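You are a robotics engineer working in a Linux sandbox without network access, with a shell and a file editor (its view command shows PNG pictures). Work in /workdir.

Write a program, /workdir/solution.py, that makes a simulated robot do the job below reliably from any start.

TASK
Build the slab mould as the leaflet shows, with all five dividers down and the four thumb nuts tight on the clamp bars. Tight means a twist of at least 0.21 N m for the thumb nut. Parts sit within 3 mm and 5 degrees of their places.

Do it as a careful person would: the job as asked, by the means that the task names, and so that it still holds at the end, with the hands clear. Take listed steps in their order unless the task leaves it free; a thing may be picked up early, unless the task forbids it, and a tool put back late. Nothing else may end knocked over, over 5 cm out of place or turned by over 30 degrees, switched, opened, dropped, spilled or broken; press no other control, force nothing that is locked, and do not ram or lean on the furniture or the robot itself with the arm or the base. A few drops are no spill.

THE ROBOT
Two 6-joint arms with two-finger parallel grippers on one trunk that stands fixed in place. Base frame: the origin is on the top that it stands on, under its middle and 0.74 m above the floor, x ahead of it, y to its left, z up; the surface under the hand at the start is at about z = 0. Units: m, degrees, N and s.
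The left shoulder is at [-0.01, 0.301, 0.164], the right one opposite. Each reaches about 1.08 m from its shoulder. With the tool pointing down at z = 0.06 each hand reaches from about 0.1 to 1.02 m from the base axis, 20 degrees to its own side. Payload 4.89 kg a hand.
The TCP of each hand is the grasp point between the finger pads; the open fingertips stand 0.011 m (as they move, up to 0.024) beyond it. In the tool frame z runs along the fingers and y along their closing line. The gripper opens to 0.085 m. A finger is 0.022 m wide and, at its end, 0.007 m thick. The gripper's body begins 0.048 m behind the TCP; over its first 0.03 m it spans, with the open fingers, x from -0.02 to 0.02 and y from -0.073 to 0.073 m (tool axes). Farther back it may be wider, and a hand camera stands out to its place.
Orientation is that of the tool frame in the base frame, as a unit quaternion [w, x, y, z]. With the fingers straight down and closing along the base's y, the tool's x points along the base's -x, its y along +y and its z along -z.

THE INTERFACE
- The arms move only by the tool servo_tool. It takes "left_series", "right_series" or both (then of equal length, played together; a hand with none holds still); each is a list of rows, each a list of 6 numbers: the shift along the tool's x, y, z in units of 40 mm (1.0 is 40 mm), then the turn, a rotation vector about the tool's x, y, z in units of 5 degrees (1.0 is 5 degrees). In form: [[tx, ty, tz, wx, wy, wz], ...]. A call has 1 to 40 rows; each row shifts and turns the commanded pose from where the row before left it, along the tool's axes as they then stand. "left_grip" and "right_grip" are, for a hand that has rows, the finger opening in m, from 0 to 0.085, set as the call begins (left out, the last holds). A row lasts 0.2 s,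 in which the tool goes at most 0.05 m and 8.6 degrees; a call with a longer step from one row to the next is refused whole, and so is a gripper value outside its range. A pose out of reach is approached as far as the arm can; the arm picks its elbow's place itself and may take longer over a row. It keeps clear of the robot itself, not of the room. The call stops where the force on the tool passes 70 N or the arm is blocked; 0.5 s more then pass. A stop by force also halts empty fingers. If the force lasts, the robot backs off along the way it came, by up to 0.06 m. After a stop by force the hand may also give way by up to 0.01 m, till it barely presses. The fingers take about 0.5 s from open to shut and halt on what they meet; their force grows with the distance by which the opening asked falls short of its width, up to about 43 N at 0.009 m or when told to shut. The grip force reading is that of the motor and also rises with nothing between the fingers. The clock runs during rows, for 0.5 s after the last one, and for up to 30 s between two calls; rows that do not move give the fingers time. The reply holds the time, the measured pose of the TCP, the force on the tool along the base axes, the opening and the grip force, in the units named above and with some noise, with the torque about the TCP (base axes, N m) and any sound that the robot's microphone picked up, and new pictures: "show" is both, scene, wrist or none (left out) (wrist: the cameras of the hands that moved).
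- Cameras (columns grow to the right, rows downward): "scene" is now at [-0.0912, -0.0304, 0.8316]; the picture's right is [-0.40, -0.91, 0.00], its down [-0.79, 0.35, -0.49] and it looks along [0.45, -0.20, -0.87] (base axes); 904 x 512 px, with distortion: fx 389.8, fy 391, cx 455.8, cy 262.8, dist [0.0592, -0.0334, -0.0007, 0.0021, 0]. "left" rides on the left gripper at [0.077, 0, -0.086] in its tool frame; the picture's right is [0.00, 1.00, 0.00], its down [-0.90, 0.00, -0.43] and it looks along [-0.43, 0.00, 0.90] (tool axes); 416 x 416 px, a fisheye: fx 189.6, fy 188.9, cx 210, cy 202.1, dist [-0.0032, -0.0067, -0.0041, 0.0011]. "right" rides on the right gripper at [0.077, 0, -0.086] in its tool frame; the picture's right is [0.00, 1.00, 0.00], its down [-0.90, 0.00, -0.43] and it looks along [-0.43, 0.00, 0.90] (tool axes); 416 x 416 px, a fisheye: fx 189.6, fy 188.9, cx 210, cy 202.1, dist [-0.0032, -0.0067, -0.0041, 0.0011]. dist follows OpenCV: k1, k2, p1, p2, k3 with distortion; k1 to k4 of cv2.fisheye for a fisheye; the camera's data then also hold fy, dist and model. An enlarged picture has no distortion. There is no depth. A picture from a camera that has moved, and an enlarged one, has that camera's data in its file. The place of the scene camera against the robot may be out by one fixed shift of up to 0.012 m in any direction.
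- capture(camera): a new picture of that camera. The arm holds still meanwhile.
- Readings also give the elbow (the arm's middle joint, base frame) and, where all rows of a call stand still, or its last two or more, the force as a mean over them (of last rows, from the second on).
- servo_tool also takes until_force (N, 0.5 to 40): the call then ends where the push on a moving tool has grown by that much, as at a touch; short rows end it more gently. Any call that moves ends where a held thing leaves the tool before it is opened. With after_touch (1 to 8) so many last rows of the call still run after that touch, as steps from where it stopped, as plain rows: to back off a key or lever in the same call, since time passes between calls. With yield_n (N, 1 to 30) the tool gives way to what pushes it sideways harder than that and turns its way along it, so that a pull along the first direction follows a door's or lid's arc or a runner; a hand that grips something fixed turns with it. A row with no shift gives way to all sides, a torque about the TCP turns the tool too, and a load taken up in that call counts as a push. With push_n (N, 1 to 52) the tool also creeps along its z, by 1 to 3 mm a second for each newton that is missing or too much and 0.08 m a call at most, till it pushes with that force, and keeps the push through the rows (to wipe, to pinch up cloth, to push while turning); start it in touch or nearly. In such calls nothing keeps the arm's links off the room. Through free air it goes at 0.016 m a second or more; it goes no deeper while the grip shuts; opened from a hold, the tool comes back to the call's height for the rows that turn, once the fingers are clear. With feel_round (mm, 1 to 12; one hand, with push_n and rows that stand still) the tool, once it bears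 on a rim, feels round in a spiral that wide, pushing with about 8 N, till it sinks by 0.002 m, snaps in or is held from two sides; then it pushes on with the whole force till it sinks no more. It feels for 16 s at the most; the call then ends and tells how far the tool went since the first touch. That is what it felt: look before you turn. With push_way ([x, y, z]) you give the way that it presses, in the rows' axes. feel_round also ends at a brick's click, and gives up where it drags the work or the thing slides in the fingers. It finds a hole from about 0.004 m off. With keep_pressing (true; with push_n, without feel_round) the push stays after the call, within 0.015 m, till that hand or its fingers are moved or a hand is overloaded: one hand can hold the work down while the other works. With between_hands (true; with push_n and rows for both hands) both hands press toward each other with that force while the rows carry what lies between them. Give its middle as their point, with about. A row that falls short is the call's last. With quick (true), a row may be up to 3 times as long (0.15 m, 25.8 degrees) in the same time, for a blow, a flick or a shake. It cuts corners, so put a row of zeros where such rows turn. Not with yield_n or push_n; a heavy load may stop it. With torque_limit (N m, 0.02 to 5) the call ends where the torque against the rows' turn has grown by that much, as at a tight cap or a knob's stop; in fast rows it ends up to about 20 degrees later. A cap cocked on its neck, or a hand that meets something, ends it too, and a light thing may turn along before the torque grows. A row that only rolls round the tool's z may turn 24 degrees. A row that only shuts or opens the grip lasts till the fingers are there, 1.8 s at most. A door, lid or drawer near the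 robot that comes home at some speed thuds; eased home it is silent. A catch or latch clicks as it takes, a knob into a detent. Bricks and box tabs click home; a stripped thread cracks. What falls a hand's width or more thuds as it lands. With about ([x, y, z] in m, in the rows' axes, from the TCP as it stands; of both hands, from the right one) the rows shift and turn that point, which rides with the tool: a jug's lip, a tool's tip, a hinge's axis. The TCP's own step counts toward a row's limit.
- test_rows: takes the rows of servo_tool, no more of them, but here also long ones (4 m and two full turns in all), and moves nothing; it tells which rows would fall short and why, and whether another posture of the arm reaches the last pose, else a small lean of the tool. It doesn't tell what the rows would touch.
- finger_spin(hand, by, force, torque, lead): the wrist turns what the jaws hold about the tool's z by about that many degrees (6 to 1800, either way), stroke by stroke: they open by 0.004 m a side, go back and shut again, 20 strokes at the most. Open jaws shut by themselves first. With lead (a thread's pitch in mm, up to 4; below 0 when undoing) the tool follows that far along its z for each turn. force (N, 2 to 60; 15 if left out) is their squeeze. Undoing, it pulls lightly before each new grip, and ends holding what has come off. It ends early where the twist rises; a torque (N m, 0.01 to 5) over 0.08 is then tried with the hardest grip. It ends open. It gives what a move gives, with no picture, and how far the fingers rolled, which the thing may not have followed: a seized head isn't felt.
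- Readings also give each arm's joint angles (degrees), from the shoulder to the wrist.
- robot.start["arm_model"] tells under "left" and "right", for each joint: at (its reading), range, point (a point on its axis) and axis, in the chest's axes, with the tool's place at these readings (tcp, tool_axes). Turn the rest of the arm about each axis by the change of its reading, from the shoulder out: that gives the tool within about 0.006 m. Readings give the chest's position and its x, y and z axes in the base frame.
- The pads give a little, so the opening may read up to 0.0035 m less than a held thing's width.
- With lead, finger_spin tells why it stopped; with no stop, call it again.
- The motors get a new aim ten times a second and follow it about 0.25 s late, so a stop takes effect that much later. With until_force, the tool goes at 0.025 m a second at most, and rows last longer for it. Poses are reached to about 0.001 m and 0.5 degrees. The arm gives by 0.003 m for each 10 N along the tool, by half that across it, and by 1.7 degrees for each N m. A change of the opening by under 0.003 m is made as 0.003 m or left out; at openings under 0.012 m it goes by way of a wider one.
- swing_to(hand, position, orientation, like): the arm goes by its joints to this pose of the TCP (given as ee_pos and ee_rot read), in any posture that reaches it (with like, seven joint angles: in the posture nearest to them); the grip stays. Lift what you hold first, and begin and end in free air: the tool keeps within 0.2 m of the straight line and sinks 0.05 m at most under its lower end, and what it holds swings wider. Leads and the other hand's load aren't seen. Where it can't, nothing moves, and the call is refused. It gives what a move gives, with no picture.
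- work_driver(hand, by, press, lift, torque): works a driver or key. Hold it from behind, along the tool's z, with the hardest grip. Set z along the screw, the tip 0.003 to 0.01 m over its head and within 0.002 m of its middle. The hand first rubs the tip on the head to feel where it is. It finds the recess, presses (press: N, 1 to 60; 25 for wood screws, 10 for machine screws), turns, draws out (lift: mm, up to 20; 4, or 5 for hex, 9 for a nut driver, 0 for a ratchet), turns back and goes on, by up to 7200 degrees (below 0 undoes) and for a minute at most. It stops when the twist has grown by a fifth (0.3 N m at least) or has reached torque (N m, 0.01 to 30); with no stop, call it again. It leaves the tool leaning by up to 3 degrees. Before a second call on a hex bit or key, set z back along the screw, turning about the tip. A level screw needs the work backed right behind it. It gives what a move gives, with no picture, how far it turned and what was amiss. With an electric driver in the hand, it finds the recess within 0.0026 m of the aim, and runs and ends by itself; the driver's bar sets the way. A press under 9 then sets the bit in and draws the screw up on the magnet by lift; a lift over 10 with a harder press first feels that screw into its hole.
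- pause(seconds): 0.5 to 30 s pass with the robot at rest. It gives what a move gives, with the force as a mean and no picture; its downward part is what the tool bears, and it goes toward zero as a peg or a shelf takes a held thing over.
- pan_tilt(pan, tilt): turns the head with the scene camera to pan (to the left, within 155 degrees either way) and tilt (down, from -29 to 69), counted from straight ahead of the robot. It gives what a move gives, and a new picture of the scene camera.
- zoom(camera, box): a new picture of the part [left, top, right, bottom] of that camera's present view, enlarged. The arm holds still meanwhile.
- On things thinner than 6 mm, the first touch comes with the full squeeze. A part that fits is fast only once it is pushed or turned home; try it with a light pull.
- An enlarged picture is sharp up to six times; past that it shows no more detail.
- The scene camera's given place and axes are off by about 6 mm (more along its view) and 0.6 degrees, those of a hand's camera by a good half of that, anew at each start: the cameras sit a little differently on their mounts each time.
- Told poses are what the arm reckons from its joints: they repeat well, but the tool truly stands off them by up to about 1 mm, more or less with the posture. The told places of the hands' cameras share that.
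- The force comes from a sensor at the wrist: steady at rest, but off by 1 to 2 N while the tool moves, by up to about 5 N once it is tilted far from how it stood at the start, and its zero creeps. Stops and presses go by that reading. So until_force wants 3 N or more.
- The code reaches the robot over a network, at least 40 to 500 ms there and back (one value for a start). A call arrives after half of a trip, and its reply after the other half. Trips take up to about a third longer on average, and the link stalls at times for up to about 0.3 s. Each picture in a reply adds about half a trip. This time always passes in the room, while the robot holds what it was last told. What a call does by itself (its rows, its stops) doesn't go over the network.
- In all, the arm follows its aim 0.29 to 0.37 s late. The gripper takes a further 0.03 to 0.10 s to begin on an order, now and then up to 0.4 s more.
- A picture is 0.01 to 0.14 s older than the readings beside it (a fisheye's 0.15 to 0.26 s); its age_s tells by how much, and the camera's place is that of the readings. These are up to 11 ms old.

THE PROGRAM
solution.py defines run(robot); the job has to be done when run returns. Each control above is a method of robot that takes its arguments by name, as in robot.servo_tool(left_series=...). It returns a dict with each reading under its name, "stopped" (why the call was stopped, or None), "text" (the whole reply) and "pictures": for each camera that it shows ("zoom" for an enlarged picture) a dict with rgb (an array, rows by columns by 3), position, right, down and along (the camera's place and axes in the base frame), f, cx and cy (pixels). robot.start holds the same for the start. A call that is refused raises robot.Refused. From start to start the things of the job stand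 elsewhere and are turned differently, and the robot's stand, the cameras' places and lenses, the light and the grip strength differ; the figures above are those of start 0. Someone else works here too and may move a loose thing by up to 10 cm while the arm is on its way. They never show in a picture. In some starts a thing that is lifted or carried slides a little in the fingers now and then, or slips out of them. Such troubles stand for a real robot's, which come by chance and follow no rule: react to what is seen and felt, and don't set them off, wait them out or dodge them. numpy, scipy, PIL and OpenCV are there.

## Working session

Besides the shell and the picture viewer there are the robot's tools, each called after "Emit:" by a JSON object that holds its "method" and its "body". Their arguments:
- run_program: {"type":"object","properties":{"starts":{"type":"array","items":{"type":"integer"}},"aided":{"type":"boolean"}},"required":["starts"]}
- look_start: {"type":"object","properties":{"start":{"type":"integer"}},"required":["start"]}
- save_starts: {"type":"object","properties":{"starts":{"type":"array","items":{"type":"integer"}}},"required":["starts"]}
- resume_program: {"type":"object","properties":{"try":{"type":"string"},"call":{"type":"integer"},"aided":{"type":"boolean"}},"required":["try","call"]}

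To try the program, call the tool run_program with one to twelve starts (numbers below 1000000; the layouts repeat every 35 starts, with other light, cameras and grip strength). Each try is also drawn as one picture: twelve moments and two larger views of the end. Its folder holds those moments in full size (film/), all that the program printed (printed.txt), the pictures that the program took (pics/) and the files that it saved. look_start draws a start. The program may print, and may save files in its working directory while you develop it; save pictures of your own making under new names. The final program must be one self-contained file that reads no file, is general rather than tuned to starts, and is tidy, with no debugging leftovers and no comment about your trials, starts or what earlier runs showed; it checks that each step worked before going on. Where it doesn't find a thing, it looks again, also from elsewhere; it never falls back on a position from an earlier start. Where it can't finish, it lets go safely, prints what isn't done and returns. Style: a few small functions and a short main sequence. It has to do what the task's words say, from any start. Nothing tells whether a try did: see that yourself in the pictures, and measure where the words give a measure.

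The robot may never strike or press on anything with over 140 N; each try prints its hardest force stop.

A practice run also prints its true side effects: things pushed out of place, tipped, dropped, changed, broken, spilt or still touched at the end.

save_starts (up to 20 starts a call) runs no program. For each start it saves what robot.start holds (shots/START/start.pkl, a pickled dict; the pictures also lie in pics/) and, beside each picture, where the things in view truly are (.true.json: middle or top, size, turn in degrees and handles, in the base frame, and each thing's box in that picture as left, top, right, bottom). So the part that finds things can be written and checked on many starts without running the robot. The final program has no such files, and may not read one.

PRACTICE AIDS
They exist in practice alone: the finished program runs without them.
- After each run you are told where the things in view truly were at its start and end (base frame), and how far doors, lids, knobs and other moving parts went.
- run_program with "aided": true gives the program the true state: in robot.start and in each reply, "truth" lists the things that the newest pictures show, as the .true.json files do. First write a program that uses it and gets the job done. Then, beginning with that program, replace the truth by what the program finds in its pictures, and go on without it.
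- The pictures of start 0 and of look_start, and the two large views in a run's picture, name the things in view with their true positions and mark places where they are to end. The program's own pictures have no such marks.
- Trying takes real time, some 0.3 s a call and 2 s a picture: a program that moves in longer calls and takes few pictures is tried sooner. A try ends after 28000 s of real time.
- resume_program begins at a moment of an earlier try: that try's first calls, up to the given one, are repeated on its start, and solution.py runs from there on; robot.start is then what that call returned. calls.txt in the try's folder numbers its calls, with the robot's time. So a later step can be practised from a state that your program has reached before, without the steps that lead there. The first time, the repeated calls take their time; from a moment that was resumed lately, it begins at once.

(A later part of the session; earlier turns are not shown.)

Emit:
{"method": "run_program", "body": {"starts": [210,216,222,224,226,228,231,232,234,235,238,241]}}

```text
start 210: the program ran to its end; ended at 1402 s after 498 calls; force stops 0; side effects: none; picture: runs/049_start210/film.png
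truly, at the start (base frame, m): slab mould base middle [0.321, -0.245, 0.046], turned -82.0 degrees; side board middle [0.354, -0.039, 0.025], turned -5.0 degrees; end board middle [0.199, 0.049, 0.025], turned -5.0 degrees; clamp bar middle [0.346, -0.649, 0.006], turned -3.0 degrees; side board middle [0.541, 0.018, 0.025], turned 0.0 degrees; end board middle [0.27, 0.095, 0.025], turned 180.0 degrees; clamp bar middle [0.27, -0.707, 0.006], turned -176.0 degrees; long divider middle [0.326, -0.455, 0.028], turned 1.0 degrees; long divider middle [0.326, -0.488, 0.028], turned 1.0 degrees; cross divider middle [0.327, -0.521, 0.028], turned 1.0 degrees; cross divider middle [0.328, -0.554, 0.028], turned 1.0 degrees; cross divider middle [0.328, -0.587, 0.028], turned 1.0 degrees; thumb nut middle [0.604, 0.158, 0.009], turned 44.0 degrees; thumb nut middle [0.399, 0.088, 0.009], turned -107.0 degrees; thumb nut middle [0.506, -0.609, 0.009], turned -79.0 degrees; thumb nut middle [0.636, -0.641, 0.009], turned -128.0 degrees
truly, at the end (base frame, m): slab mould base middle [0.333, -0.254, 0.046], turned -72.0 degrees; side board middle [0.241, -0.285, 0.041], turned -72.0 degrees; end board middle [0.37, -0.373, 0.041], turned 18.0 degrees; clamp bar middle [0.371, -0.372, 0.072], turned 18.0 degrees; side board middle [0.426, -0.226, 0.041], turned 108.0 degrees; end board middle [0.295, -0.138, 0.041], turned -162.0 degrees; clamp bar middle [0.296, -0.138, 0.072], turned -162.0 degrees; long divider middle [0.306, -0.264, 0.038], turned -72.0 degrees; long divider middle [0.361, -0.247, 0.038], turned -72.0 degrees; cross divider middle [0.316, -0.199, 0.038], turned 18.0 degrees; cross divider middle [0.333, -0.256, 0.038], turned 18.0 degrees; cross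 divider middle [0.351, -0.312, 0.038], turned 17.0 degrees; thumb nut middle [0.275, -0.402, 0.086], turned -15.0 degrees; thumb nut middle [0.39, -0.107, 0.086], turned -140.0 degrees; thumb nut middle [0.201, -0.167, 0.086], turned -3.0 degrees; thumb nut middle [0.464, -0.342, 0.086], turned -122.0 degrees
Done. All boards, dividers and bars are down, and the four thumb nuts are tight.

start 216: the program ran to its end; ended at 1598 s after 521 calls; force stops 0; side effects: none; picture: runs/049_start216/film.png
truly, at the start (base frame, m): slab mould base middle [0.3, -0.175, 0.046], turned 168.0 degrees; side board middle [0.324, 0.027, 0.025], turned 8.0 degrees; end board middle [0.293, 0.181, 0.025], turned -8.0 degrees; clamp bar middle [0.335, -0.54, 0.006], turned 0.0 degrees; side board middle [0.293, 0.117, 0.025], turned -173.0 degrees; end board middle [0.216, 0.25, 0.025], turned -169.0 degrees; clamp bar middle [0.217, -0.598, 0.006], turned 177.0 degrees; long divider middle [0.304, -0.356, 0.028], turned -4.0 degrees; long divider middle [0.302, -0.389, 0.028], turned -4.0 degrees; cross divider middle [0.299, -0.422, 0.028], turned -4.0 degrees; cross divider middle [0.297, -0.454, 0.028], turned -4.0 degrees; cross divider middle [0.295, -0.487, 0.028], turned -4.0 degrees; thumb nut middle [0.357, 0.261, 0.009], turned -126.0 degrees; thumb nut middle [0.599, 0.152, 0.009], turned -168.0 degrees; thumb nut middle [0.578, -0.522, 0.009], turned -109.0 degrees; thumb nut middle [0.657, -0.4, 0.009], turned -138.0 degrees
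truly, at the end (base frame, m): slab mould base middle [0.315, -0.156, 0.046], turned 175.0 degrees; side board middle [0.308, -0.253, 0.041], turned -5.0 degrees; end board middle [0.193, -0.146, 0.041], turned -95.0 degrees; clamp bar middle [0.438, -0.166, 0.072], turned 85.0 degrees; side board middle [0.324, -0.059, 0.041], turned 176.0 degrees; end board middle [0.439, -0.165, 0.041], turned 85.0 degrees; clamp bar middle [0.193, -0.146, 0.072], turned -95.0 degrees; long divider middle [0.319, -0.128, 0.038], turned -4.0 degrees; long divider middle [0.314, -0.184, 0.038], turned -4.0 degrees; cross divider middle [0.375, -0.16, 0.038], turned -95.0 degrees; cross divider middle [0.316, -0.157, 0.038], turned 85.0 degrees; cross divider middle [0.257, -0.151, 0.038], turned 85.0 degrees; thumb nut middle [0.2, -0.047, 0.086], turned 159.0 degrees; thumb nut middle [0.184, -0.244, 0.086], turned -150.0 degrees; thumb nut middle [0.429, -0.264, 0.086], turned -89.0 degrees; thumb nut middle [0.446, -0.067, 0.086], turned -113.0 degrees
Done. All boards, dividers and bars are down, and the four thumb nuts are tight.

start 222: the program ran to its end; ended at 1625 s after 626 calls; force stops 0; side effects: none; picture: runs/049_start222/film.png
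truly, at the start (base frame, m): slab mould base middle [0.224, -0.083, 0.046], turned 2.0 degrees; side board middle [0.24, 0.135, 0.025], turned -170.0 degrees; end board middle [0.334, 0.282, 0.025], turned 5.0 degrees; clamp bar middle [0.378, -0.462, 0.006], turned -17.0 degrees; side board middle [0.23, 0.216, 0.025], turned -174.0 degrees; end board middle [0.302, 0.327, 0.025], turned 179.0 degrees; clamp bar middle [0.402, -0.544, 0.006], turned -4.0 degrees; long divider middle [0.319, -0.244, 0.028], turned 3.0 degrees; long divider middle [0.32, -0.277, 0.028], turned 3.0 degrees; cross divider middle [0.322, -0.31, 0.028], turned 3.0 degrees; cross divider middle [0.323, -0.343, 0.028], turned 3.0 degrees; cross divider middle [0.325, -0.376, 0.028], turned 3.0 degrees; thumb nut middle [0.436, 0.362, 0.009], turned 13.0 degrees; thumb nut middle [0.277, 0.375, 0.009], turned -177.0 degrees; thumb nut middle [0.416, 0.031, 0.009], turned 128.0 degrees; thumb nut middle [0.634, -0.41, 0.009], turned -110.0 degrees
truly, at the end (base frame, m): slab mould base middle [0.245, -0.084, 0.046], turned -1.0 degrees; side board middle [0.245, -0.182, 0.041], turned -1.0 degrees; end board middle [0.124, -0.083, 0.041], turned -91.0 degrees; clamp bar middle [0.369, -0.086, 0.072], turned 89.0 degrees; side board middle [0.248, 0.014, 0.041], turned 180.0 degrees; end board middle [0.369, -0.086, 0.041], turned 89.0 degrees; clamp bar middle [0.123, -0.082, 0.072], turned -91.0 degrees; long divider middle [0.247, -0.055, 0.038], turned -1.0 degrees; long divider middle [0.246, -0.112, 0.038], turned -1.0 degrees; cross divider middle [0.305, -0.085, 0.038], turned 89.0 degrees; cross divider middle [0.247, -0.084, 0.038], turned 89.0 degrees; cross divider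 middle [0.188, -0.083, 0.038], turned 89.0 degrees; thumb nut middle [0.121, -0.181, 0.086], turned -60.0 degrees; thumb nut middle [0.124, 0.017, 0.086], turned -144.0 degrees; thumb nut middle [0.37, 0.014, 0.086], turned 104.0 degrees; thumb nut middle [0.367, -0.184, 0.086], turned -91.0 degrees
Done. All boards, dividers and bars are down, and the four thumb nuts are tight.

start 224: the program ran to its end; ended at 1483 s after 516 calls; force stops 0; side effects: none; picture: runs/049_start224/film.png
truly, at the start (base frame, m): slab mould base middle [0.291, -0.177, 0.046], turned -175.0 degrees; side board middle [0.339, 0.047, 0.025], turned -2.0 degrees; end board middle [0.169, 0.136, 0.025], turned 3.0 degrees; clamp bar middle [0.333, -0.555, 0.006], turned -2.0 degrees; side board middle [0.416, 0.121, 0.025], turned 176.0 degrees; end board middle [0.202, 0.206, 0.025], turned 157.0 degrees; clamp bar middle [0.331, -0.636, 0.006], turned -178.0 degrees; long divider middle [0.308, -0.357, 0.028], turned -3.0 degrees; long divider middle [0.306, -0.389, 0.028], turned -3.0 degrees; cross divider middle [0.304, -0.422, 0.028], turned -3.0 degrees; cross divider middle [0.302, -0.455, 0.028], turned -3.0 degrees; cross divider middle [0.3, -0.488, 0.028], turned -3.0 degrees; thumb nut middle [0.508, 0.184, 0.009], turned 36.0 degrees; thumb nut middle [0.432, 0.183, 0.009], turned 59.0 degrees; thumb nut middle [0.433, -0.47, 0.009], turned -127.0 degrees; thumb nut middle [0.548, -0.43, 0.009], turned 123.0 degrees
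truly, at the end (base frame, m): slab mould base middle [0.307, -0.161, 0.046], turned 171.0 degrees; side board middle [0.291, -0.257, 0.041], turned -9.0 degrees; end board middle [0.186, -0.142, 0.041], turned -99.0 degrees; clamp bar middle [0.186, -0.142, 0.072], turned 81.0 degrees; side board middle [0.323, -0.064, 0.041], turned 171.0 degrees; end board middle [0.429, -0.179, 0.041], turned 81.0 degrees; clamp bar middle [0.429, -0.179, 0.072], turned -99.0 degrees; long divider middle [0.302, -0.188, 0.038], turned -9.0 degrees; long divider middle [0.312, -0.131, 0.038], turned -9.0 degrees; cross divider middle [0.365, -0.168, 0.038], turned -99.0 degrees; cross divider middle [0.307, -0.16, 0.038], turned 81.0 degrees; cross divider middle [0.249, -0.151, 0.038], turned 81.0 degrees; thumb nut middle [0.2, -0.044, 0.086], turned 10.0 degrees; thumb nut middle [0.17, -0.24, 0.086], turned -10.0 degrees; thumb nut middle [0.414, -0.277, 0.086], turned -120.0 degrees; thumb nut middle [0.443, -0.081, 0.086], turned 149.0 degrees
Done. All boards, dividers and bars are down, and the four thumb nuts are tight.

start 226: the program ran to its end; ended at 1625 s after 507 calls; force stops 0; side effects: none; picture: runs/049_start226/film.png
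truly, at the start (base frame, m): slab mould base middle [0.343, -0.338, 0.046], turned -179.0 degrees; side board middle [0.366, -0.142, 0.025], turned 0.0 degrees; end board middle [0.318, -0.025, 0.025], turned 3.0 degrees; clamp bar middle [0.35, -0.754, 0.006], turned 3.0 degrees; side board middle [0.338, -0.087, 0.025], turned 176.0 degrees; end board middle [0.309, 0.02, 0.025], turned 175.0 degrees; clamp bar middle [0.446, -0.808, 0.006], turned 4.0 degrees; long divider middle [0.29, -0.547, 0.028], turned -8.0 degrees; long divider middle [0.285, -0.58, 0.028], turned -8.0 degrees; cross divider middle [0.28, -0.612, 0.028], turned -8.0 degrees; cross divider middle [0.276, -0.645, 0.028], turned -8.0 degrees; cross divider middle [0.271, -0.678, 0.028], turned -8.0 degrees; thumb nut middle [0.564, -0.02, 0.009], turned 47.0 degrees; thumb nut middle [0.468, -0.011, 0.009], turned -56.0 degrees; thumb nut middle [0.469, -0.647, 0.009], turned -171.0 degrees; thumb nut middle [0.607, -0.69, 0.009], turned -2.0 degrees
truly, at the end (base frame, m): slab mould base middle [0.336, -0.167, 0.046], turned -178.0 degrees; side board middle [0.34, -0.264, 0.041], turned 1.0 degrees; end board middle [0.214, -0.171, 0.041], turned -88.0 degrees; clamp bar middle [0.214, -0.169, 0.072], turned 92.0 degrees; side board middle [0.334, -0.07, 0.041], turned -179.0 degrees; end board middle [0.459, -0.165, 0.041], turned 92.0 degrees; clamp bar middle [0.46, -0.163, 0.072], turned 91.0 degrees; long divider middle [0.336, -0.139, 0.038], turned 2.0 degrees; long divider middle [0.338, -0.196, 0.038], turned 2.0 degrees; cross divider middle [0.337, -0.167, 0.038], turned 92.0 degrees; cross divider middle [0.396, -0.166, 0.038], turned 92.0 degrees; cross divider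 middle [0.279, -0.17, 0.038], turned 92.0 degrees; thumb nut middle [0.456, -0.065, 0.086], turned 31.0 degrees; thumb nut middle [0.216, -0.269, 0.086], turned -100.0 degrees; thumb nut middle [0.21, -0.071, 0.086], turned -97.0 degrees; thumb nut middle [0.462, -0.263, 0.086], turned 38.0 degrees
Done. All boards, dividers and bars are down, and the four thumb nuts are tight.

start 228: the program ran to its end; ended at 1440 s after 493 calls; force stops 0; side effects: none; picture: runs/049_start228/film.png
truly, at the start (base frame, m): slab mould base middle [0.339, -0.459, 0.046], turned -87.0 degrees; side board middle [0.357, -0.252, 0.025], turned -7.0 degrees; end board middle [0.334, -0.136, 0.025], turned -4.0 degrees; clamp bar middle [0.312, -0.849, 0.006], turned -5.0 degrees; side board middle [0.355, -0.188, 0.025], turned -180.0 degrees; end board middle [0.377, -0.061, 0.025], turned -177.0 degrees; clamp bar middle [0.396, -0.918, 0.006], turned -7.0 degrees; long divider middle [0.345, -0.651, 0.028], turned 4.0 degrees; long divider middle [0.347, -0.684, 0.028], turned 4.0 degrees; cross divider middle [0.349, -0.717, 0.028], turned 4.0 degrees; cross divider middle [0.351, -0.75, 0.028], turned 4.0 degrees; cross divider middle [0.353, -0.783, 0.028], turned 4.0 degrees; thumb nut middle [0.576, -0.033, 0.009], turned 61.0 degrees; thumb nut middle [0.619, -0.204, 0.009], turned 138.0 degrees; thumb nut middle [0.507, -0.728, 0.009], turned 36.0 degrees; thumb nut middle [0.508, -0.803, 0.009], turned 116.0 degrees
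truly, at the end (base frame, m): slab mould base middle [0.362, -0.455, 0.046], turned -88.0 degrees; side board middle [0.264, -0.46, 0.041], turned -88.0 degrees; end board middle [0.367, -0.578, 0.041], turned 2.0 degrees; clamp bar middle [0.357, -0.333, 0.072], turned 2.0 degrees; side board middle [0.459, -0.452, 0.041], turned 93.0 degrees; end board middle [0.357, -0.333, 0.041], turned -178.0 degrees; clamp bar middle [0.367, -0.579, 0.072], turned 2.0 degrees; long divider middle [0.333, -0.458, 0.038], turned -87.0 degrees; long divider middle [0.39, -0.455, 0.038], turned -87.0 degrees; cross divider middle [0.358, -0.398, 0.038], turned 2.0 degrees; cross divider middle [0.361, -0.456, 0.038], turned 2.0 degrees; cross divider middle [0.364, -0.515, 0.038], turned 2.0 degrees; thumb nut middle [0.258, -0.337, 0.086], turned 21.0 degrees; thumb nut middle [0.456, -0.328, 0.086], turned 90.0 degrees; thumb nut middle [0.466, -0.574, 0.086], turned 70.0 degrees; thumb nut middle [0.268, -0.582, 0.086], turned 86.0 degrees
Done. All boards, dividers and bars are down, and the four thumb nuts are tight.

start 231: the program ran to its end; ended at 1973 s after 636 calls; force stops 0; side effects: none; picture: runs/049_start231/film.png
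truly, at the start (base frame, m): slab mould base middle [0.283, -0.174, 0.046], turned -11.0 degrees; side board middle [0.288, 0.033, 0.025], turned -10.0 degrees; end board middle [0.4, 0.19, 0.025], turned -1.0 degrees; clamp bar middle [0.553, -0.537, 0.006], turned 150.0 degrees; side board middle [0.335, 0.125, 0.025], turned 179.0 degrees; end board middle [0.301, 0.258, 0.025], turned -173.0 degrees; clamp bar middle [0.239, -0.576, 0.006], turned 2.0 degrees; long divider middle [0.326, -0.388, 0.028], turned 2.0 degrees; long divider middle [0.327, -0.421, 0.028], turned 2.0 degrees; cross divider middle [0.328, -0.454, 0.028], turned 2.0 degrees; cross divider middle [0.33, -0.487, 0.028], turned 2.0 degrees; cross divider middle [0.331, -0.52, 0.028], turned 2.0 degrees; thumb nut middle [0.504, 0.265, 0.009], turned -80.0 degrees; thumb nut middle [0.532, 0.117, 0.009], turned -89.0 degrees; thumb nut middle [0.604, -0.404, 0.009], turned 98.0 degrees; thumb nut middle [0.488, -0.414, 0.009], turned 149.0 degrees
truly, at the end (base frame, m): slab mould base middle [0.304, -0.154, 0.046], turned -8.0 degrees; side board middle [0.291, -0.251, 0.041], turned -8.0 degrees; end board middle [0.183, -0.138, 0.041], turned -98.0 degrees; clamp bar middle [0.427, -0.171, 0.072], turned -98.0 degrees; side board middle [0.319, -0.057, 0.041], turned 172.0 degrees; end board middle [0.426, -0.173, 0.041], turned 82.0 degrees; clamp bar middle [0.183, -0.136, 0.072], turned 82.0 degrees; long divider middle [0.309, -0.126, 0.038], turned -8.0 degrees; long divider middle [0.301, -0.183, 0.038], turned -8.0 degrees; cross divider middle [0.304, -0.155, 0.038], turned 82.0 degrees; cross divider middle [0.363, -0.163, 0.038], turned 82.0 degrees; cross divider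 middle [0.246, -0.147, 0.038], turned 82.0 degrees; thumb nut middle [0.197, -0.038, 0.086], turned -156.0 degrees; thumb nut middle [0.44, -0.074, 0.086], turned -124.0 degrees; thumb nut middle [0.168, -0.234, 0.086], turned -45.0 degrees; thumb nut middle [0.412, -0.27, 0.086], turned 138.0 degrees
Done. All boards, dividers and bars are down, and the four thumb nuts are tight.

start 232: the program ran to its end; ended at 1546 s after 515 calls; force stops 0; side effects: none; picture: runs/049_start232/film.png
truly, at the start (base frame, m): slab mould base middle [0.31, -0.061, 0.046], turned -5.0 degrees; side board middle [0.285, 0.13, 0.025], turned -10.0 degrees; end board middle [0.25, 0.242, 0.025], turned -24.0 degrees; clamp bar middle [0.335, -0.44, 0.006], turned 0.0 degrees; side board middle [0.506, 0.223, 0.025], turned -176.0 degrees; end board middle [0.3, 0.32, 0.025], turned -180.0 degrees; clamp bar middle [0.344, -0.48, 0.006], turned 1.0 degrees; long divider middle [0.298, -0.252, 0.028], turned 6.0 degrees; long divider middle [0.302, -0.285, 0.028], turned 6.0 degrees; cross divider middle [0.305, -0.317, 0.028], turned 6.0 degrees; cross divider middle [0.309, -0.35, 0.028], turned 6.0 degrees; cross divider middle [0.312, -0.383, 0.028], turned 6.0 degrees; thumb nut middle [0.475, 0.377, 0.009], turned -60.0 degrees; thumb nut middle [0.296, 0.368, 0.009], turned 113.0 degrees; thumb nut middle [0.642, -0.369, 0.009], turned -166.0 degrees; thumb nut middle [0.303, -0.535, 0.009], turned 53.0 degrees
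truly, at the end (base frame, m): slab mould base middle [0.306, -0.061, 0.046], turned -5.0 degrees; side board middle [0.298, -0.158, 0.041], turned -5.0 degrees; end board middle [0.429, -0.072, 0.041], turned 85.0 degrees; clamp bar middle [0.185, -0.049, 0.072], turned 85.0 degrees; side board middle [0.315, 0.036, 0.041], turned 175.0 degrees; end board middle [0.184, -0.051, 0.041], turned -95.0 degrees; clamp bar middle [0.43, -0.071, 0.072], turned 85.0 degrees; long divider middle [0.304, -0.09, 0.038], turned -5.0 degrees; long divider middle [0.309, -0.033, 0.038], turned -5.0 degrees; cross divider middle [0.307, -0.061, 0.038], turned 85.0 degrees; cross divider middle [0.248, -0.056, 0.038], turned 85.0 degrees; cross divider middle [0.365, -0.067, 0.038], turned 85.0 degrees; thumb nut middle [0.438, 0.026, 0.086], turned -127.0 degrees; thumb nut middle [0.175, -0.148, 0.086], turned -84.0 degrees; thumb nut middle [0.193, 0.049, 0.086], turned -146.0 degrees; thumb nut middle [0.419, -0.171, 0.086], turned 120.0 degrees
Done. All boards, dividers and bars are down, and the four thumb nuts are tight.

start 234: the program ran to its end; ended at 1474 s after 485 calls; force stops 0; side effects: none; picture: runs/049_start234/film.png
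truly, at the start (base frame, m): slab mould base middle [0.265, -0.128, 0.046], turned -14.0 degrees; side board middle [0.342, 0.063, 0.025], turned -2.0 degrees; end board middle [0.369, 0.18, 0.025], turned -4.0 degrees; clamp bar middle [0.334, -0.554, 0.006], turned -2.0 degrees; side board middle [0.369, 0.127, 0.025], turned -178.0 degrees; end board middle [0.363, 0.257, 0.025], turned 171.0 degrees; clamp bar middle [0.19, -0.626, 0.006], turned -168.0 degrees; long divider middle [0.341, -0.352, 0.028], turned -21.0 degrees; long divider middle [0.329, -0.383, 0.028], turned -21.0 degrees; cross divider middle [0.318, -0.414, 0.028], turned -21.0 degrees; cross divider middle [0.306, -0.445, 0.028], turned -21.0 degrees; cross divider middle [0.294, -0.476, 0.028], turned -21.0 degrees; thumb nut middle [0.62, 0.158, 0.009], turned 23.0 degrees; thumb nut middle [0.582, 0.248, 0.009], turned -118.0 degrees; thumb nut middle [0.493, -0.479, 0.009], turned 122.0 degrees; thumb nut middle [0.576, -0.475, 0.009], turned -177.0 degrees
truly, at the end (base frame, m): slab mould base middle [0.262, -0.129, 0.046], turned -15.0 degrees; side board middle [0.239, -0.223, 0.041], turned -15.0 degrees; end board middle [0.144, -0.099, 0.041], turned -105.0 degrees; clamp bar middle [0.382, -0.16, 0.072], turned 75.0 degrees; side board middle [0.288, -0.035, 0.041], turned 166.0 degrees; end board middle [0.382, -0.161, 0.041], turned 75.0 degrees; clamp bar middle [0.144, -0.099, 0.072], turned -105.0 degrees; long divider middle [0.271, -0.102, 0.038], turned -15.0 degrees; long divider middle [0.256, -0.157, 0.038], turned -15.0 degrees; cross divider middle [0.32, -0.143, 0.038], turned -105.0 degrees; cross divider middle [0.263, -0.129, 0.038], turned 75.0 degrees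; cross divider middle [0.207, -0.114, 0.038], turned 75.0 degrees; thumb nut middle [0.118, -0.194, 0.086], turned -52.0 degrees; thumb nut middle [0.168, -0.003, 0.086], turned -123.0 degrees; thumb nut middle [0.356, -0.256, 0.086], turned 156.0 degrees; thumb nut middle [0.406, -0.065, 0.086], turned -139.0 degrees
Done. All boards, dividers and bars are down, and the four thumb nuts are tight.

start 235: the program ran to its end; ended at 1550 s after 582 calls; force stops 0; side effects: none; picture: runs/049_start235/film.png
truly, at the start (base frame, m): slab mould base middle [0.289, -0.064, 0.046], turned -92.0 degrees; side board middle [0.285, 0.141, 0.025], turned -5.0 degrees; end board middle [0.29, 0.27, 0.025], turned 1.0 degrees; clamp bar middle [0.267, -0.438, 0.006], turned 0.0 degrees; side board middle [0.374, 0.217, 0.025], turned 4.0 degrees; end board middle [0.26, 0.346, 0.025], turned 177.0 degrees; clamp bar middle [0.286, -0.524, 0.006], turned -5.0 degrees; long divider middle [0.335, -0.251, 0.028], turned 0.0 degrees; long divider middle [0.335, -0.284, 0.028], turned 0.0 degrees; cross divider middle [0.335, -0.317, 0.028], turned 0.0 degrees; cross divider middle [0.335, -0.35, 0.028], turned 0.0 degrees; cross divider middle [0.335, -0.383, 0.028], turned 0.0 degrees; thumb nut middle [0.581, 0.373, 0.009], turned 19.0 degrees; thumb nut middle [0.463, 0.043, 0.009], turned 78.0 degrees; thumb nut middle [0.637, -0.37, 0.009], turned -164.0 degrees; thumb nut middle [0.525, -0.368, 0.009], turned -113.0 degrees
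truly, at the end (base frame, m): slab mould base middle [0.286, -0.065, 0.046], turned -93.0 degrees; side board middle [0.189, -0.061, 0.041], turned -92.0 degrees; end board middle [0.282, -0.188, 0.041], turned -2.0 degrees; clamp bar middle [0.292, 0.058, 0.072], turned -3.0 degrees; side board middle [0.384, -0.07, 0.041], turned 88.0 degrees; end board middle [0.293, 0.057, 0.041], turned 177.0 degrees; clamp bar middle [0.281, -0.188, 0.072], turned -3.0 degrees; long divider middle [0.315, -0.068, 0.038], turned 87.0 degrees; long divider middle [0.258, -0.065, 0.038], turned 87.0 degrees; cross divider middle [0.289, -0.007, 0.038], turned -2.0 degrees; cross divider middle [0.287, -0.066, 0.038], turned -3.0 degrees; cross divider middle [0.284, -0.125, 0.038], turned -3.0 degrees; thumb nut middle [0.182, -0.184, 0.086], turned -77.0 degrees; thumb nut middle [0.39, 0.053, 0.086], turned 67.0 degrees; thumb nut middle [0.192, 0.062, 0.086], turned -109.0 degrees; thumb nut middle [0.379, -0.192, 0.086], turned -111.0 degrees
Done. All boards, dividers and bars are down, and the four thumb nuts are tight.

start 238: the program ran to its end; ended at 1382 s after 497 calls; force stops 0; side effects: none; picture: runs/049_start238/film.png
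truly, at the start (base frame, m): slab mould base middle [0.248, -0.056, 0.046], turned 179.0 degrees; side board middle [0.25, 0.139, 0.025], turned -7.0 degrees; end board middle [0.362, 0.281, 0.025], turned 3.0 degrees; clamp bar middle [0.27, -0.438, 0.006], turned -4.0 degrees; side board middle [0.418, 0.224, 0.025], turned 178.0 degrees; end board middle [0.32, 0.315, 0.025], turned 179.0 degrees; clamp bar middle [0.352, -0.543, 0.006], turned -6.0 degrees; long divider middle [0.259, -0.239, 0.028], turned -6.0 degrees; long divider middle [0.255, -0.271, 0.028], turned -6.0 degrees; cross divider middle [0.252, -0.304, 0.028], turned -6.0 degrees; cross divider middle [0.248, -0.337, 0.028], turned -6.0 degrees; cross divider middle [0.245, -0.37, 0.028], turned -6.0 degrees; thumb nut middle [0.547, 0.293, 0.009], turned -110.0 degrees; thumb nut middle [0.16, 0.242, 0.009], turned -21.0 degrees; thumb nut middle [0.496, -0.343, 0.009], turned 119.0 degrees; thumb nut middle [0.411, -0.332, 0.009], turned -29.0 degrees
truly, at the end (base frame, m): slab mould base middle [0.246, -0.058, 0.046], turned 178.0 degrees; side board middle [0.241, -0.156, 0.041], turned -2.0 degrees; end board middle [0.123, -0.056, 0.041], turned -92.0 degrees; clamp bar middle [0.123, -0.054, 0.072], turned 88.0 degrees; side board middle [0.248, 0.039, 0.041], turned 178.0 degrees; end board middle [0.368, -0.062, 0.041], turned 88.0 degrees; clamp bar middle [0.369, -0.062, 0.072], turned 88.0 degrees; long divider middle [0.244, -0.087, 0.038], turned -1.0 degrees; long divider middle [0.246, -0.03, 0.038], turned -1.0 degrees; cross divider middle [0.304, -0.059, 0.038], turned -92.0 degrees; cross divider middle [0.245, -0.058, 0.038], turned -92.0 degrees; cross divider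 middle [0.186, -0.057, 0.038], turned 88.0 degrees; thumb nut middle [0.119, -0.153, 0.086], turned 160.0 degrees; thumb nut middle [0.126, 0.045, 0.086], turned -47.0 degrees; thumb nut middle [0.372, 0.037, 0.086], turned 168.0 degrees; thumb nut middle [0.365, -0.161, 0.086], turned -8.0 degrees
Done. All boards, dividers and bars are down, and the four thumb nuts are tight.

start 241: the program ran to its end; ended at 1627 s after 530 calls; force stops 0; side effects: none; picture: runs/049_start241/film.png
truly, at the start (base frame, m): slab mould base middle [0.28, -0.243, 0.046], turned 176.0 degrees; side board middle [0.254, -0.045, 0.025], turned -2.0 degrees; end board middle [0.25, 0.085, 0.025], turned -2.0 degrees; clamp bar middle [0.378, -0.603, 0.006], turned 6.0 degrees; side board middle [0.336, 0.018, 0.025], turned -179.0 degrees; end board middle [0.302, 0.152, 0.025], turned 156.0 degrees; clamp bar middle [0.222, -0.682, 0.006], turned 4.0 degrees; long divider middle [0.301, -0.41, 0.028], turned 3.0 degrees; long divider middle [0.303, -0.443, 0.028], turned 3.0 degrees; cross divider middle [0.304, -0.476, 0.028], turned 3.0 degrees; cross divider middle [0.306, -0.509, 0.028], turned 3.0 degrees; cross divider middle [0.307, -0.542, 0.028], turned 3.0 degrees; thumb nut middle [0.473, 0.246, 0.009], turned 63.0 degrees; thumb nut middle [0.446, 0.127, 0.009], turned 61.0 degrees; thumb nut middle [0.472, -0.384, 0.009], turned 170.0 degrees; leaflet middle [0.616, -0.222, 0.133], turned -89.0 degrees
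truly, at the end (base frame, m): slab mould base middle [0.303, -0.193, 0.046], turned 152.0 degrees; side board middle [0.258, -0.28, 0.041], turned -28.0 degrees; end board middle [0.194, -0.136, 0.041], turned -118.0 degrees; clamp bar middle [0.412, -0.251, 0.072], turned 62.0 degrees; side board middle [0.349, -0.108, 0.041], turned 152.0 degrees; end board middle [0.412, -0.25, 0.041], turned 62.0 degrees; clamp bar middle [0.195, -0.136, 0.072], turned 62.0 degrees; long divider middle [0.317, -0.169, 0.038], turned -28.0 degrees; long divider middle [0.29, -0.219, 0.038], turned -28.0 degrees; cross divider middle [0.304, -0.194, 0.038], turned 62.0 degrees; cross divider middle [0.251, -0.166, 0.038], turned 62.0 degrees; cross divider middle [0.356, -0.221, 0.038], turned 62.0 degrees; thumb nut middle [0.24, -0.048, 0.086], turned 46.0 degrees; thumb nut middle [0.148, -0.223, 0.086], turned -5.0 degrees; thumb nut middle [0.365, -0.338, 0.086], turned -116.0 degrees; thumb nut middle [0.458, -0.163, 0.086], turned -169.0 degrees
Done. All boards, dividers and bars are down, and the four thumb nuts are tight.
```

```bash
cd /workdir; cp solution.py dev/final_049.py; ls runs/049_start222 runs/049_start222/film; head -c 900 runs/049_start222/calls.txt; echo; grep finger_spin runs/049_start222/calls.txt | head -12 | cut -c1-300; for r in runs/049_*; do echo $r $(grep -c "left the tool" $r/calls.txt) $(grep -c finger_spin $r/calls.txt) $(grep -c "rose to the torque" $r/calls.txt); done
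```

```text
runs/049_start222:
calls.txt
film
film.png
pics
printed.txt
solution.py

runs/049_start222/film:
00_0s.png
01_44s.png
02_103s.png
03_161s.png
04_228s.png
05_329s.png
06_452s.png
07_625s.png
08_886s.png
09_1152s.png
10_1380s.png
11_1625s.png
1 1.3 s servo_tool
2 2.3 s servo_tool
3 3.6 s servo_tool
4 4.6 s servo_tool
5 6.2 s servo_tool
6 7.1 s servo_tool
7 8.9 s servo_tool
8 9.8 s servo_tool
9 11.6 s servo_tool
10 12.5 s servo_tool
11 14.5 s servo_tool
12 15.4 s servo_tool
13 20.7 s servo_tool
14 21.6 s servo_tool
15 23.5 s servo_tool
16 24.4 s servo_tool
17 26.3 s servo_tool
18 27.2 s servo_tool
19 28.6 s servo_tool
20 29.5 s servo_tool
21 36.6 s servo_tool
22 37.6 s servo_tool
23 40.4 s servo_tool
24 41.3 s servo_tool
25 44.3 s servo_tool
26 45.2 s servo_tool
27 48.3 s servo_tool
28 52.7 s servo_tool
29 53.6 s servo_tool
30 56.4 s servo_tool
31 57.3 s servo_tool
32 60.1 s servo_tool
33 61.0 s servo_tool
34 85.0 s servo_tool
35 88.3 s servo_tool
36 89.2 s servo_tool
37 90.9 s servo_tool
38 93.2 s servo_tool
39 94.1 s servo_tool
40 95.3 s servo_tool
41 96.2 s servo_tool
42 98.1 s servo_tool
43 102.5 s servo_tool
44 103.6 s se
487 821.8 s finger_spin
488 886.0 s finger_spin
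489 920.0 s finger_spin
515 1030.1 s finger_spin
516 1093.8 s finger_spin
517 1127.9 s finger_spin
572 1283.6 s finger_spin
573 1345.3 s finger_spin
574 1379.7 s finger_spin
616 1518.3 s finger_spin
617 1580.9 s finger_spin
618 1614.6 s finger_spin
runs/049_start210 0 12 0
runs/049_start216 0 12 0
runs/049_start222 0 12 0
runs/049_start224 0 12 0
runs/049_start226 0 12 0
runs/049_start228 0 12 0
runs/049_start231 0 13 0
runs/049_start232 0 12 0
runs/049_start234 0 12 0
runs/049_start235 0 12 0
runs/049_start238 0 12 0
runs/049_start241 0 12 0
```

View /workdir/runs/049_start231/film.png

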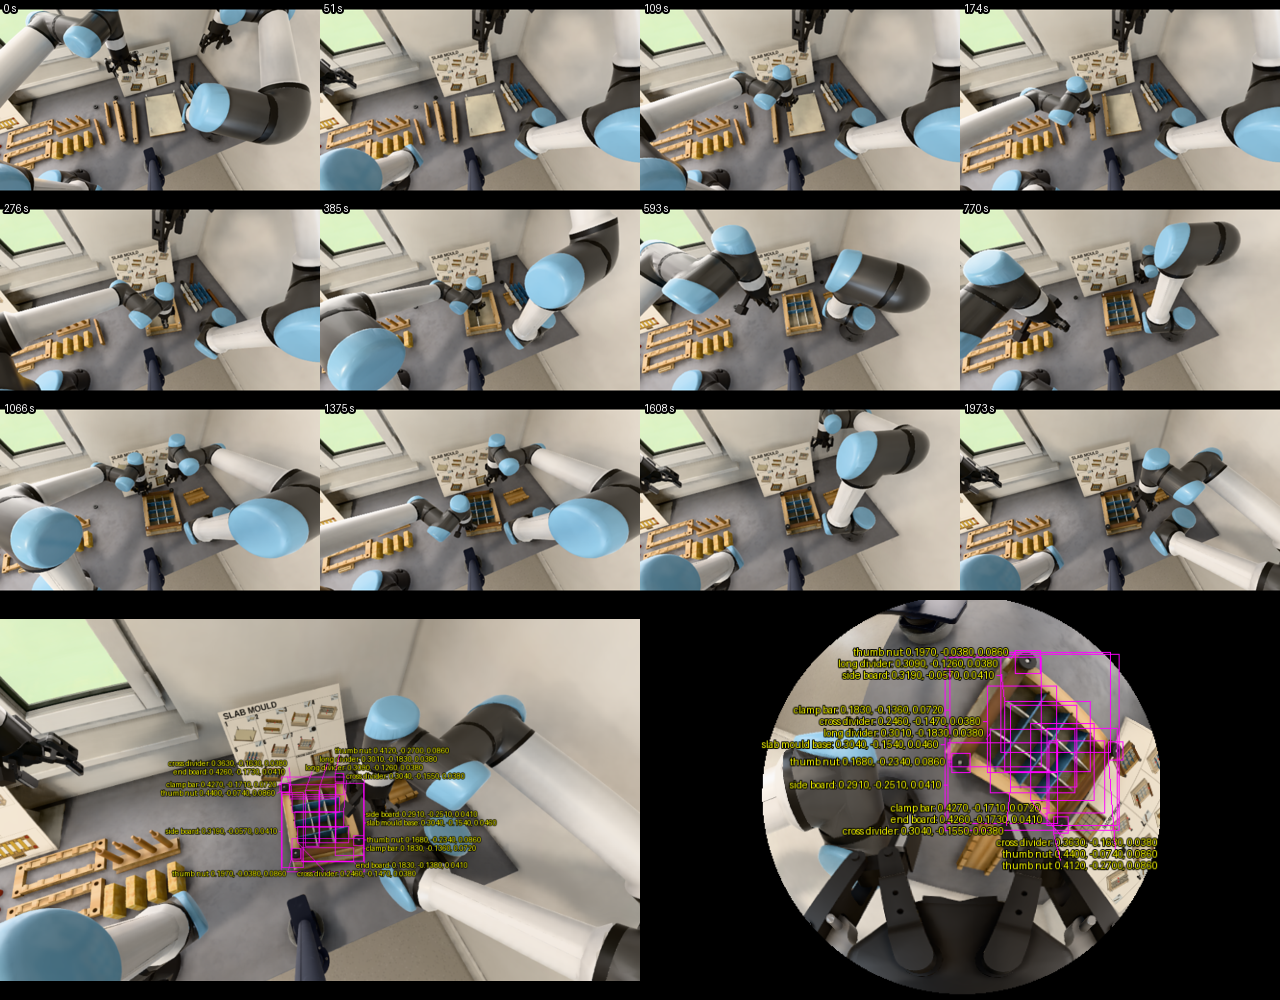

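```bash
cd /workdir && cmp solution.py dev/final_049.py && echo same && wc -l solution.py && python3 -m py_compile solution.py && grep -nE "open\(|pickle|np\.load|imwrite|truth|\.save\(" solution.py; for s in 210 216 222 224 226 228 231 232 234 235 238 241; do d=runs/049_start$s; echo "== $s: $(wc -l < $d/calls.txt) calls"; cat $d/printed.txt | head -8; done; ls runs/049_start222 runs/049_start222/pics | head -30
```

```text
same
2145 solution.py
== 210: 498 calls
Done. All boards, dividers and bars are down, and the four thumb nuts are tight.
== 216: 521 calls
Done. All boards, dividers and bars are down, and the four thumb nuts are tight.
== 222: 626 calls
Done. All boards, dividers and bars are down, and the four thumb nuts are tight.
== 224: 516 calls
Done. All boards, dividers and bars are down, and the four thumb nuts are tight.
== 226: 507 calls
Done. All boards, dividers and bars are down, and the four thumb nuts are tight.
== 228: 493 calls
Done. All boards, dividers and bars are down, and the four thumb nuts are tight.
== 231: 636 calls
Done. All boards, dividers and bars are down, and the four thumb nuts are tight.
== 232: 515 calls
Done. All boards, dividers and bars are down, and the four thumb nuts are tight.
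== 234: 485 calls
Done. All boards, dividers and bars are down, and the four thumb nuts are tight.
== 235: 582 calls
Done. All boards, dividers and bars are down, and the four thumb nuts are tight.
== 238: 497 calls
Done. All boards, dividers and bars are down, and the four thumb nuts are tight.
== 241: 530 calls
Done. All boards, dividers and bars are down, and the four thumb nuts are tight.
runs/049_start222:
calls.txt
film
film.png
pics
printed.txt
solution.py

runs/049_start222/pics:
000_left.json
000_left.png
000_right.json
000_right.png
000_scene.json
000_scene.png
002_left.json
002_left.png
004_right.json
004_right.png
007_left.json
007_left.png
009_left.json
009_left.png
012_left.json
012_left.png
014_left.json
014_left.png
017_right.json
017_right.png
019_right.json
```

View /workdir/runs/049_start222/film.png

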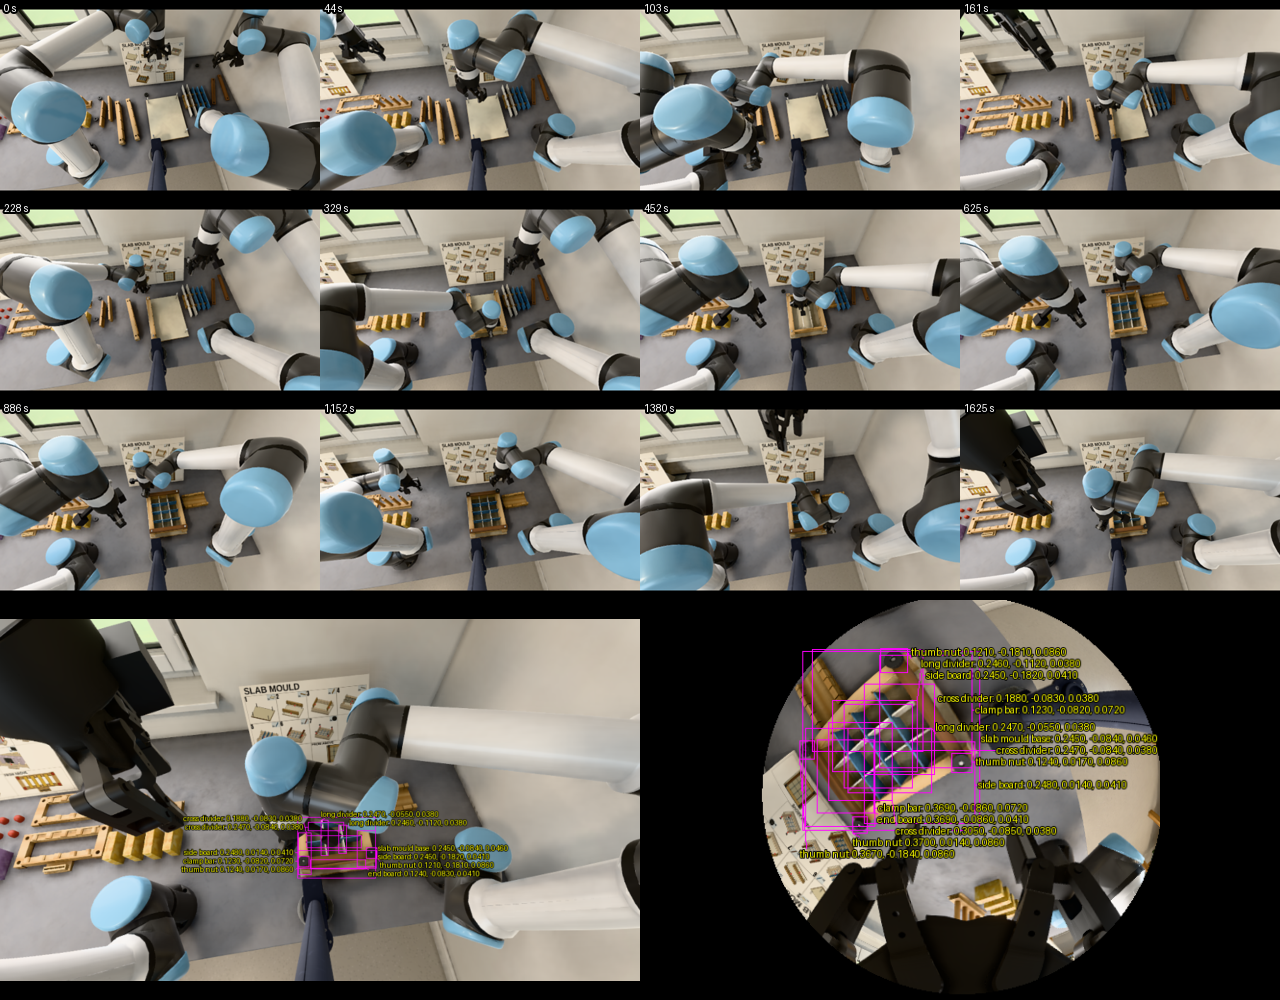

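View /workdir/runs/049_start235/film.png

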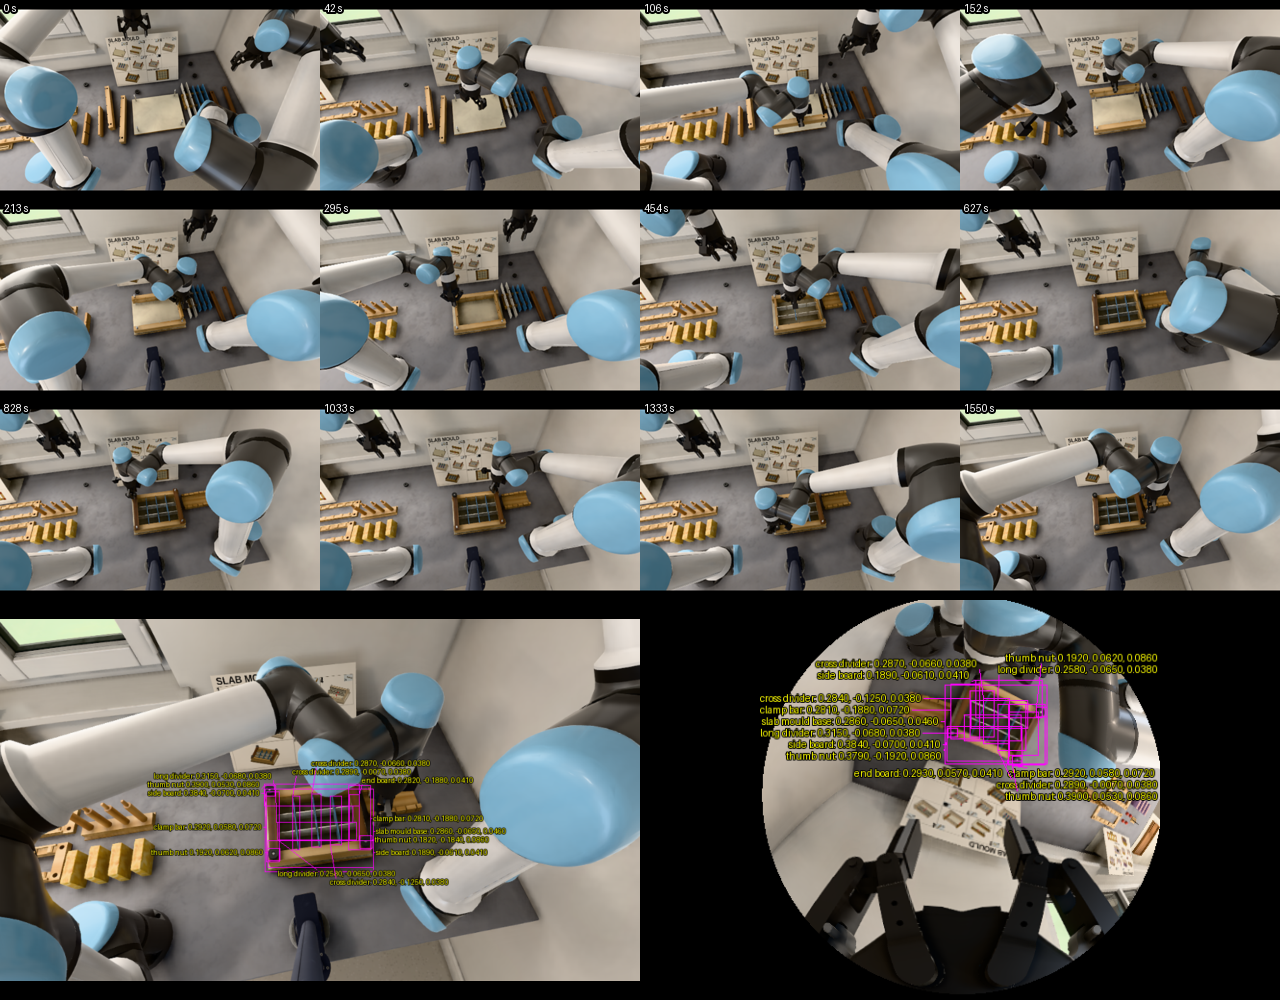

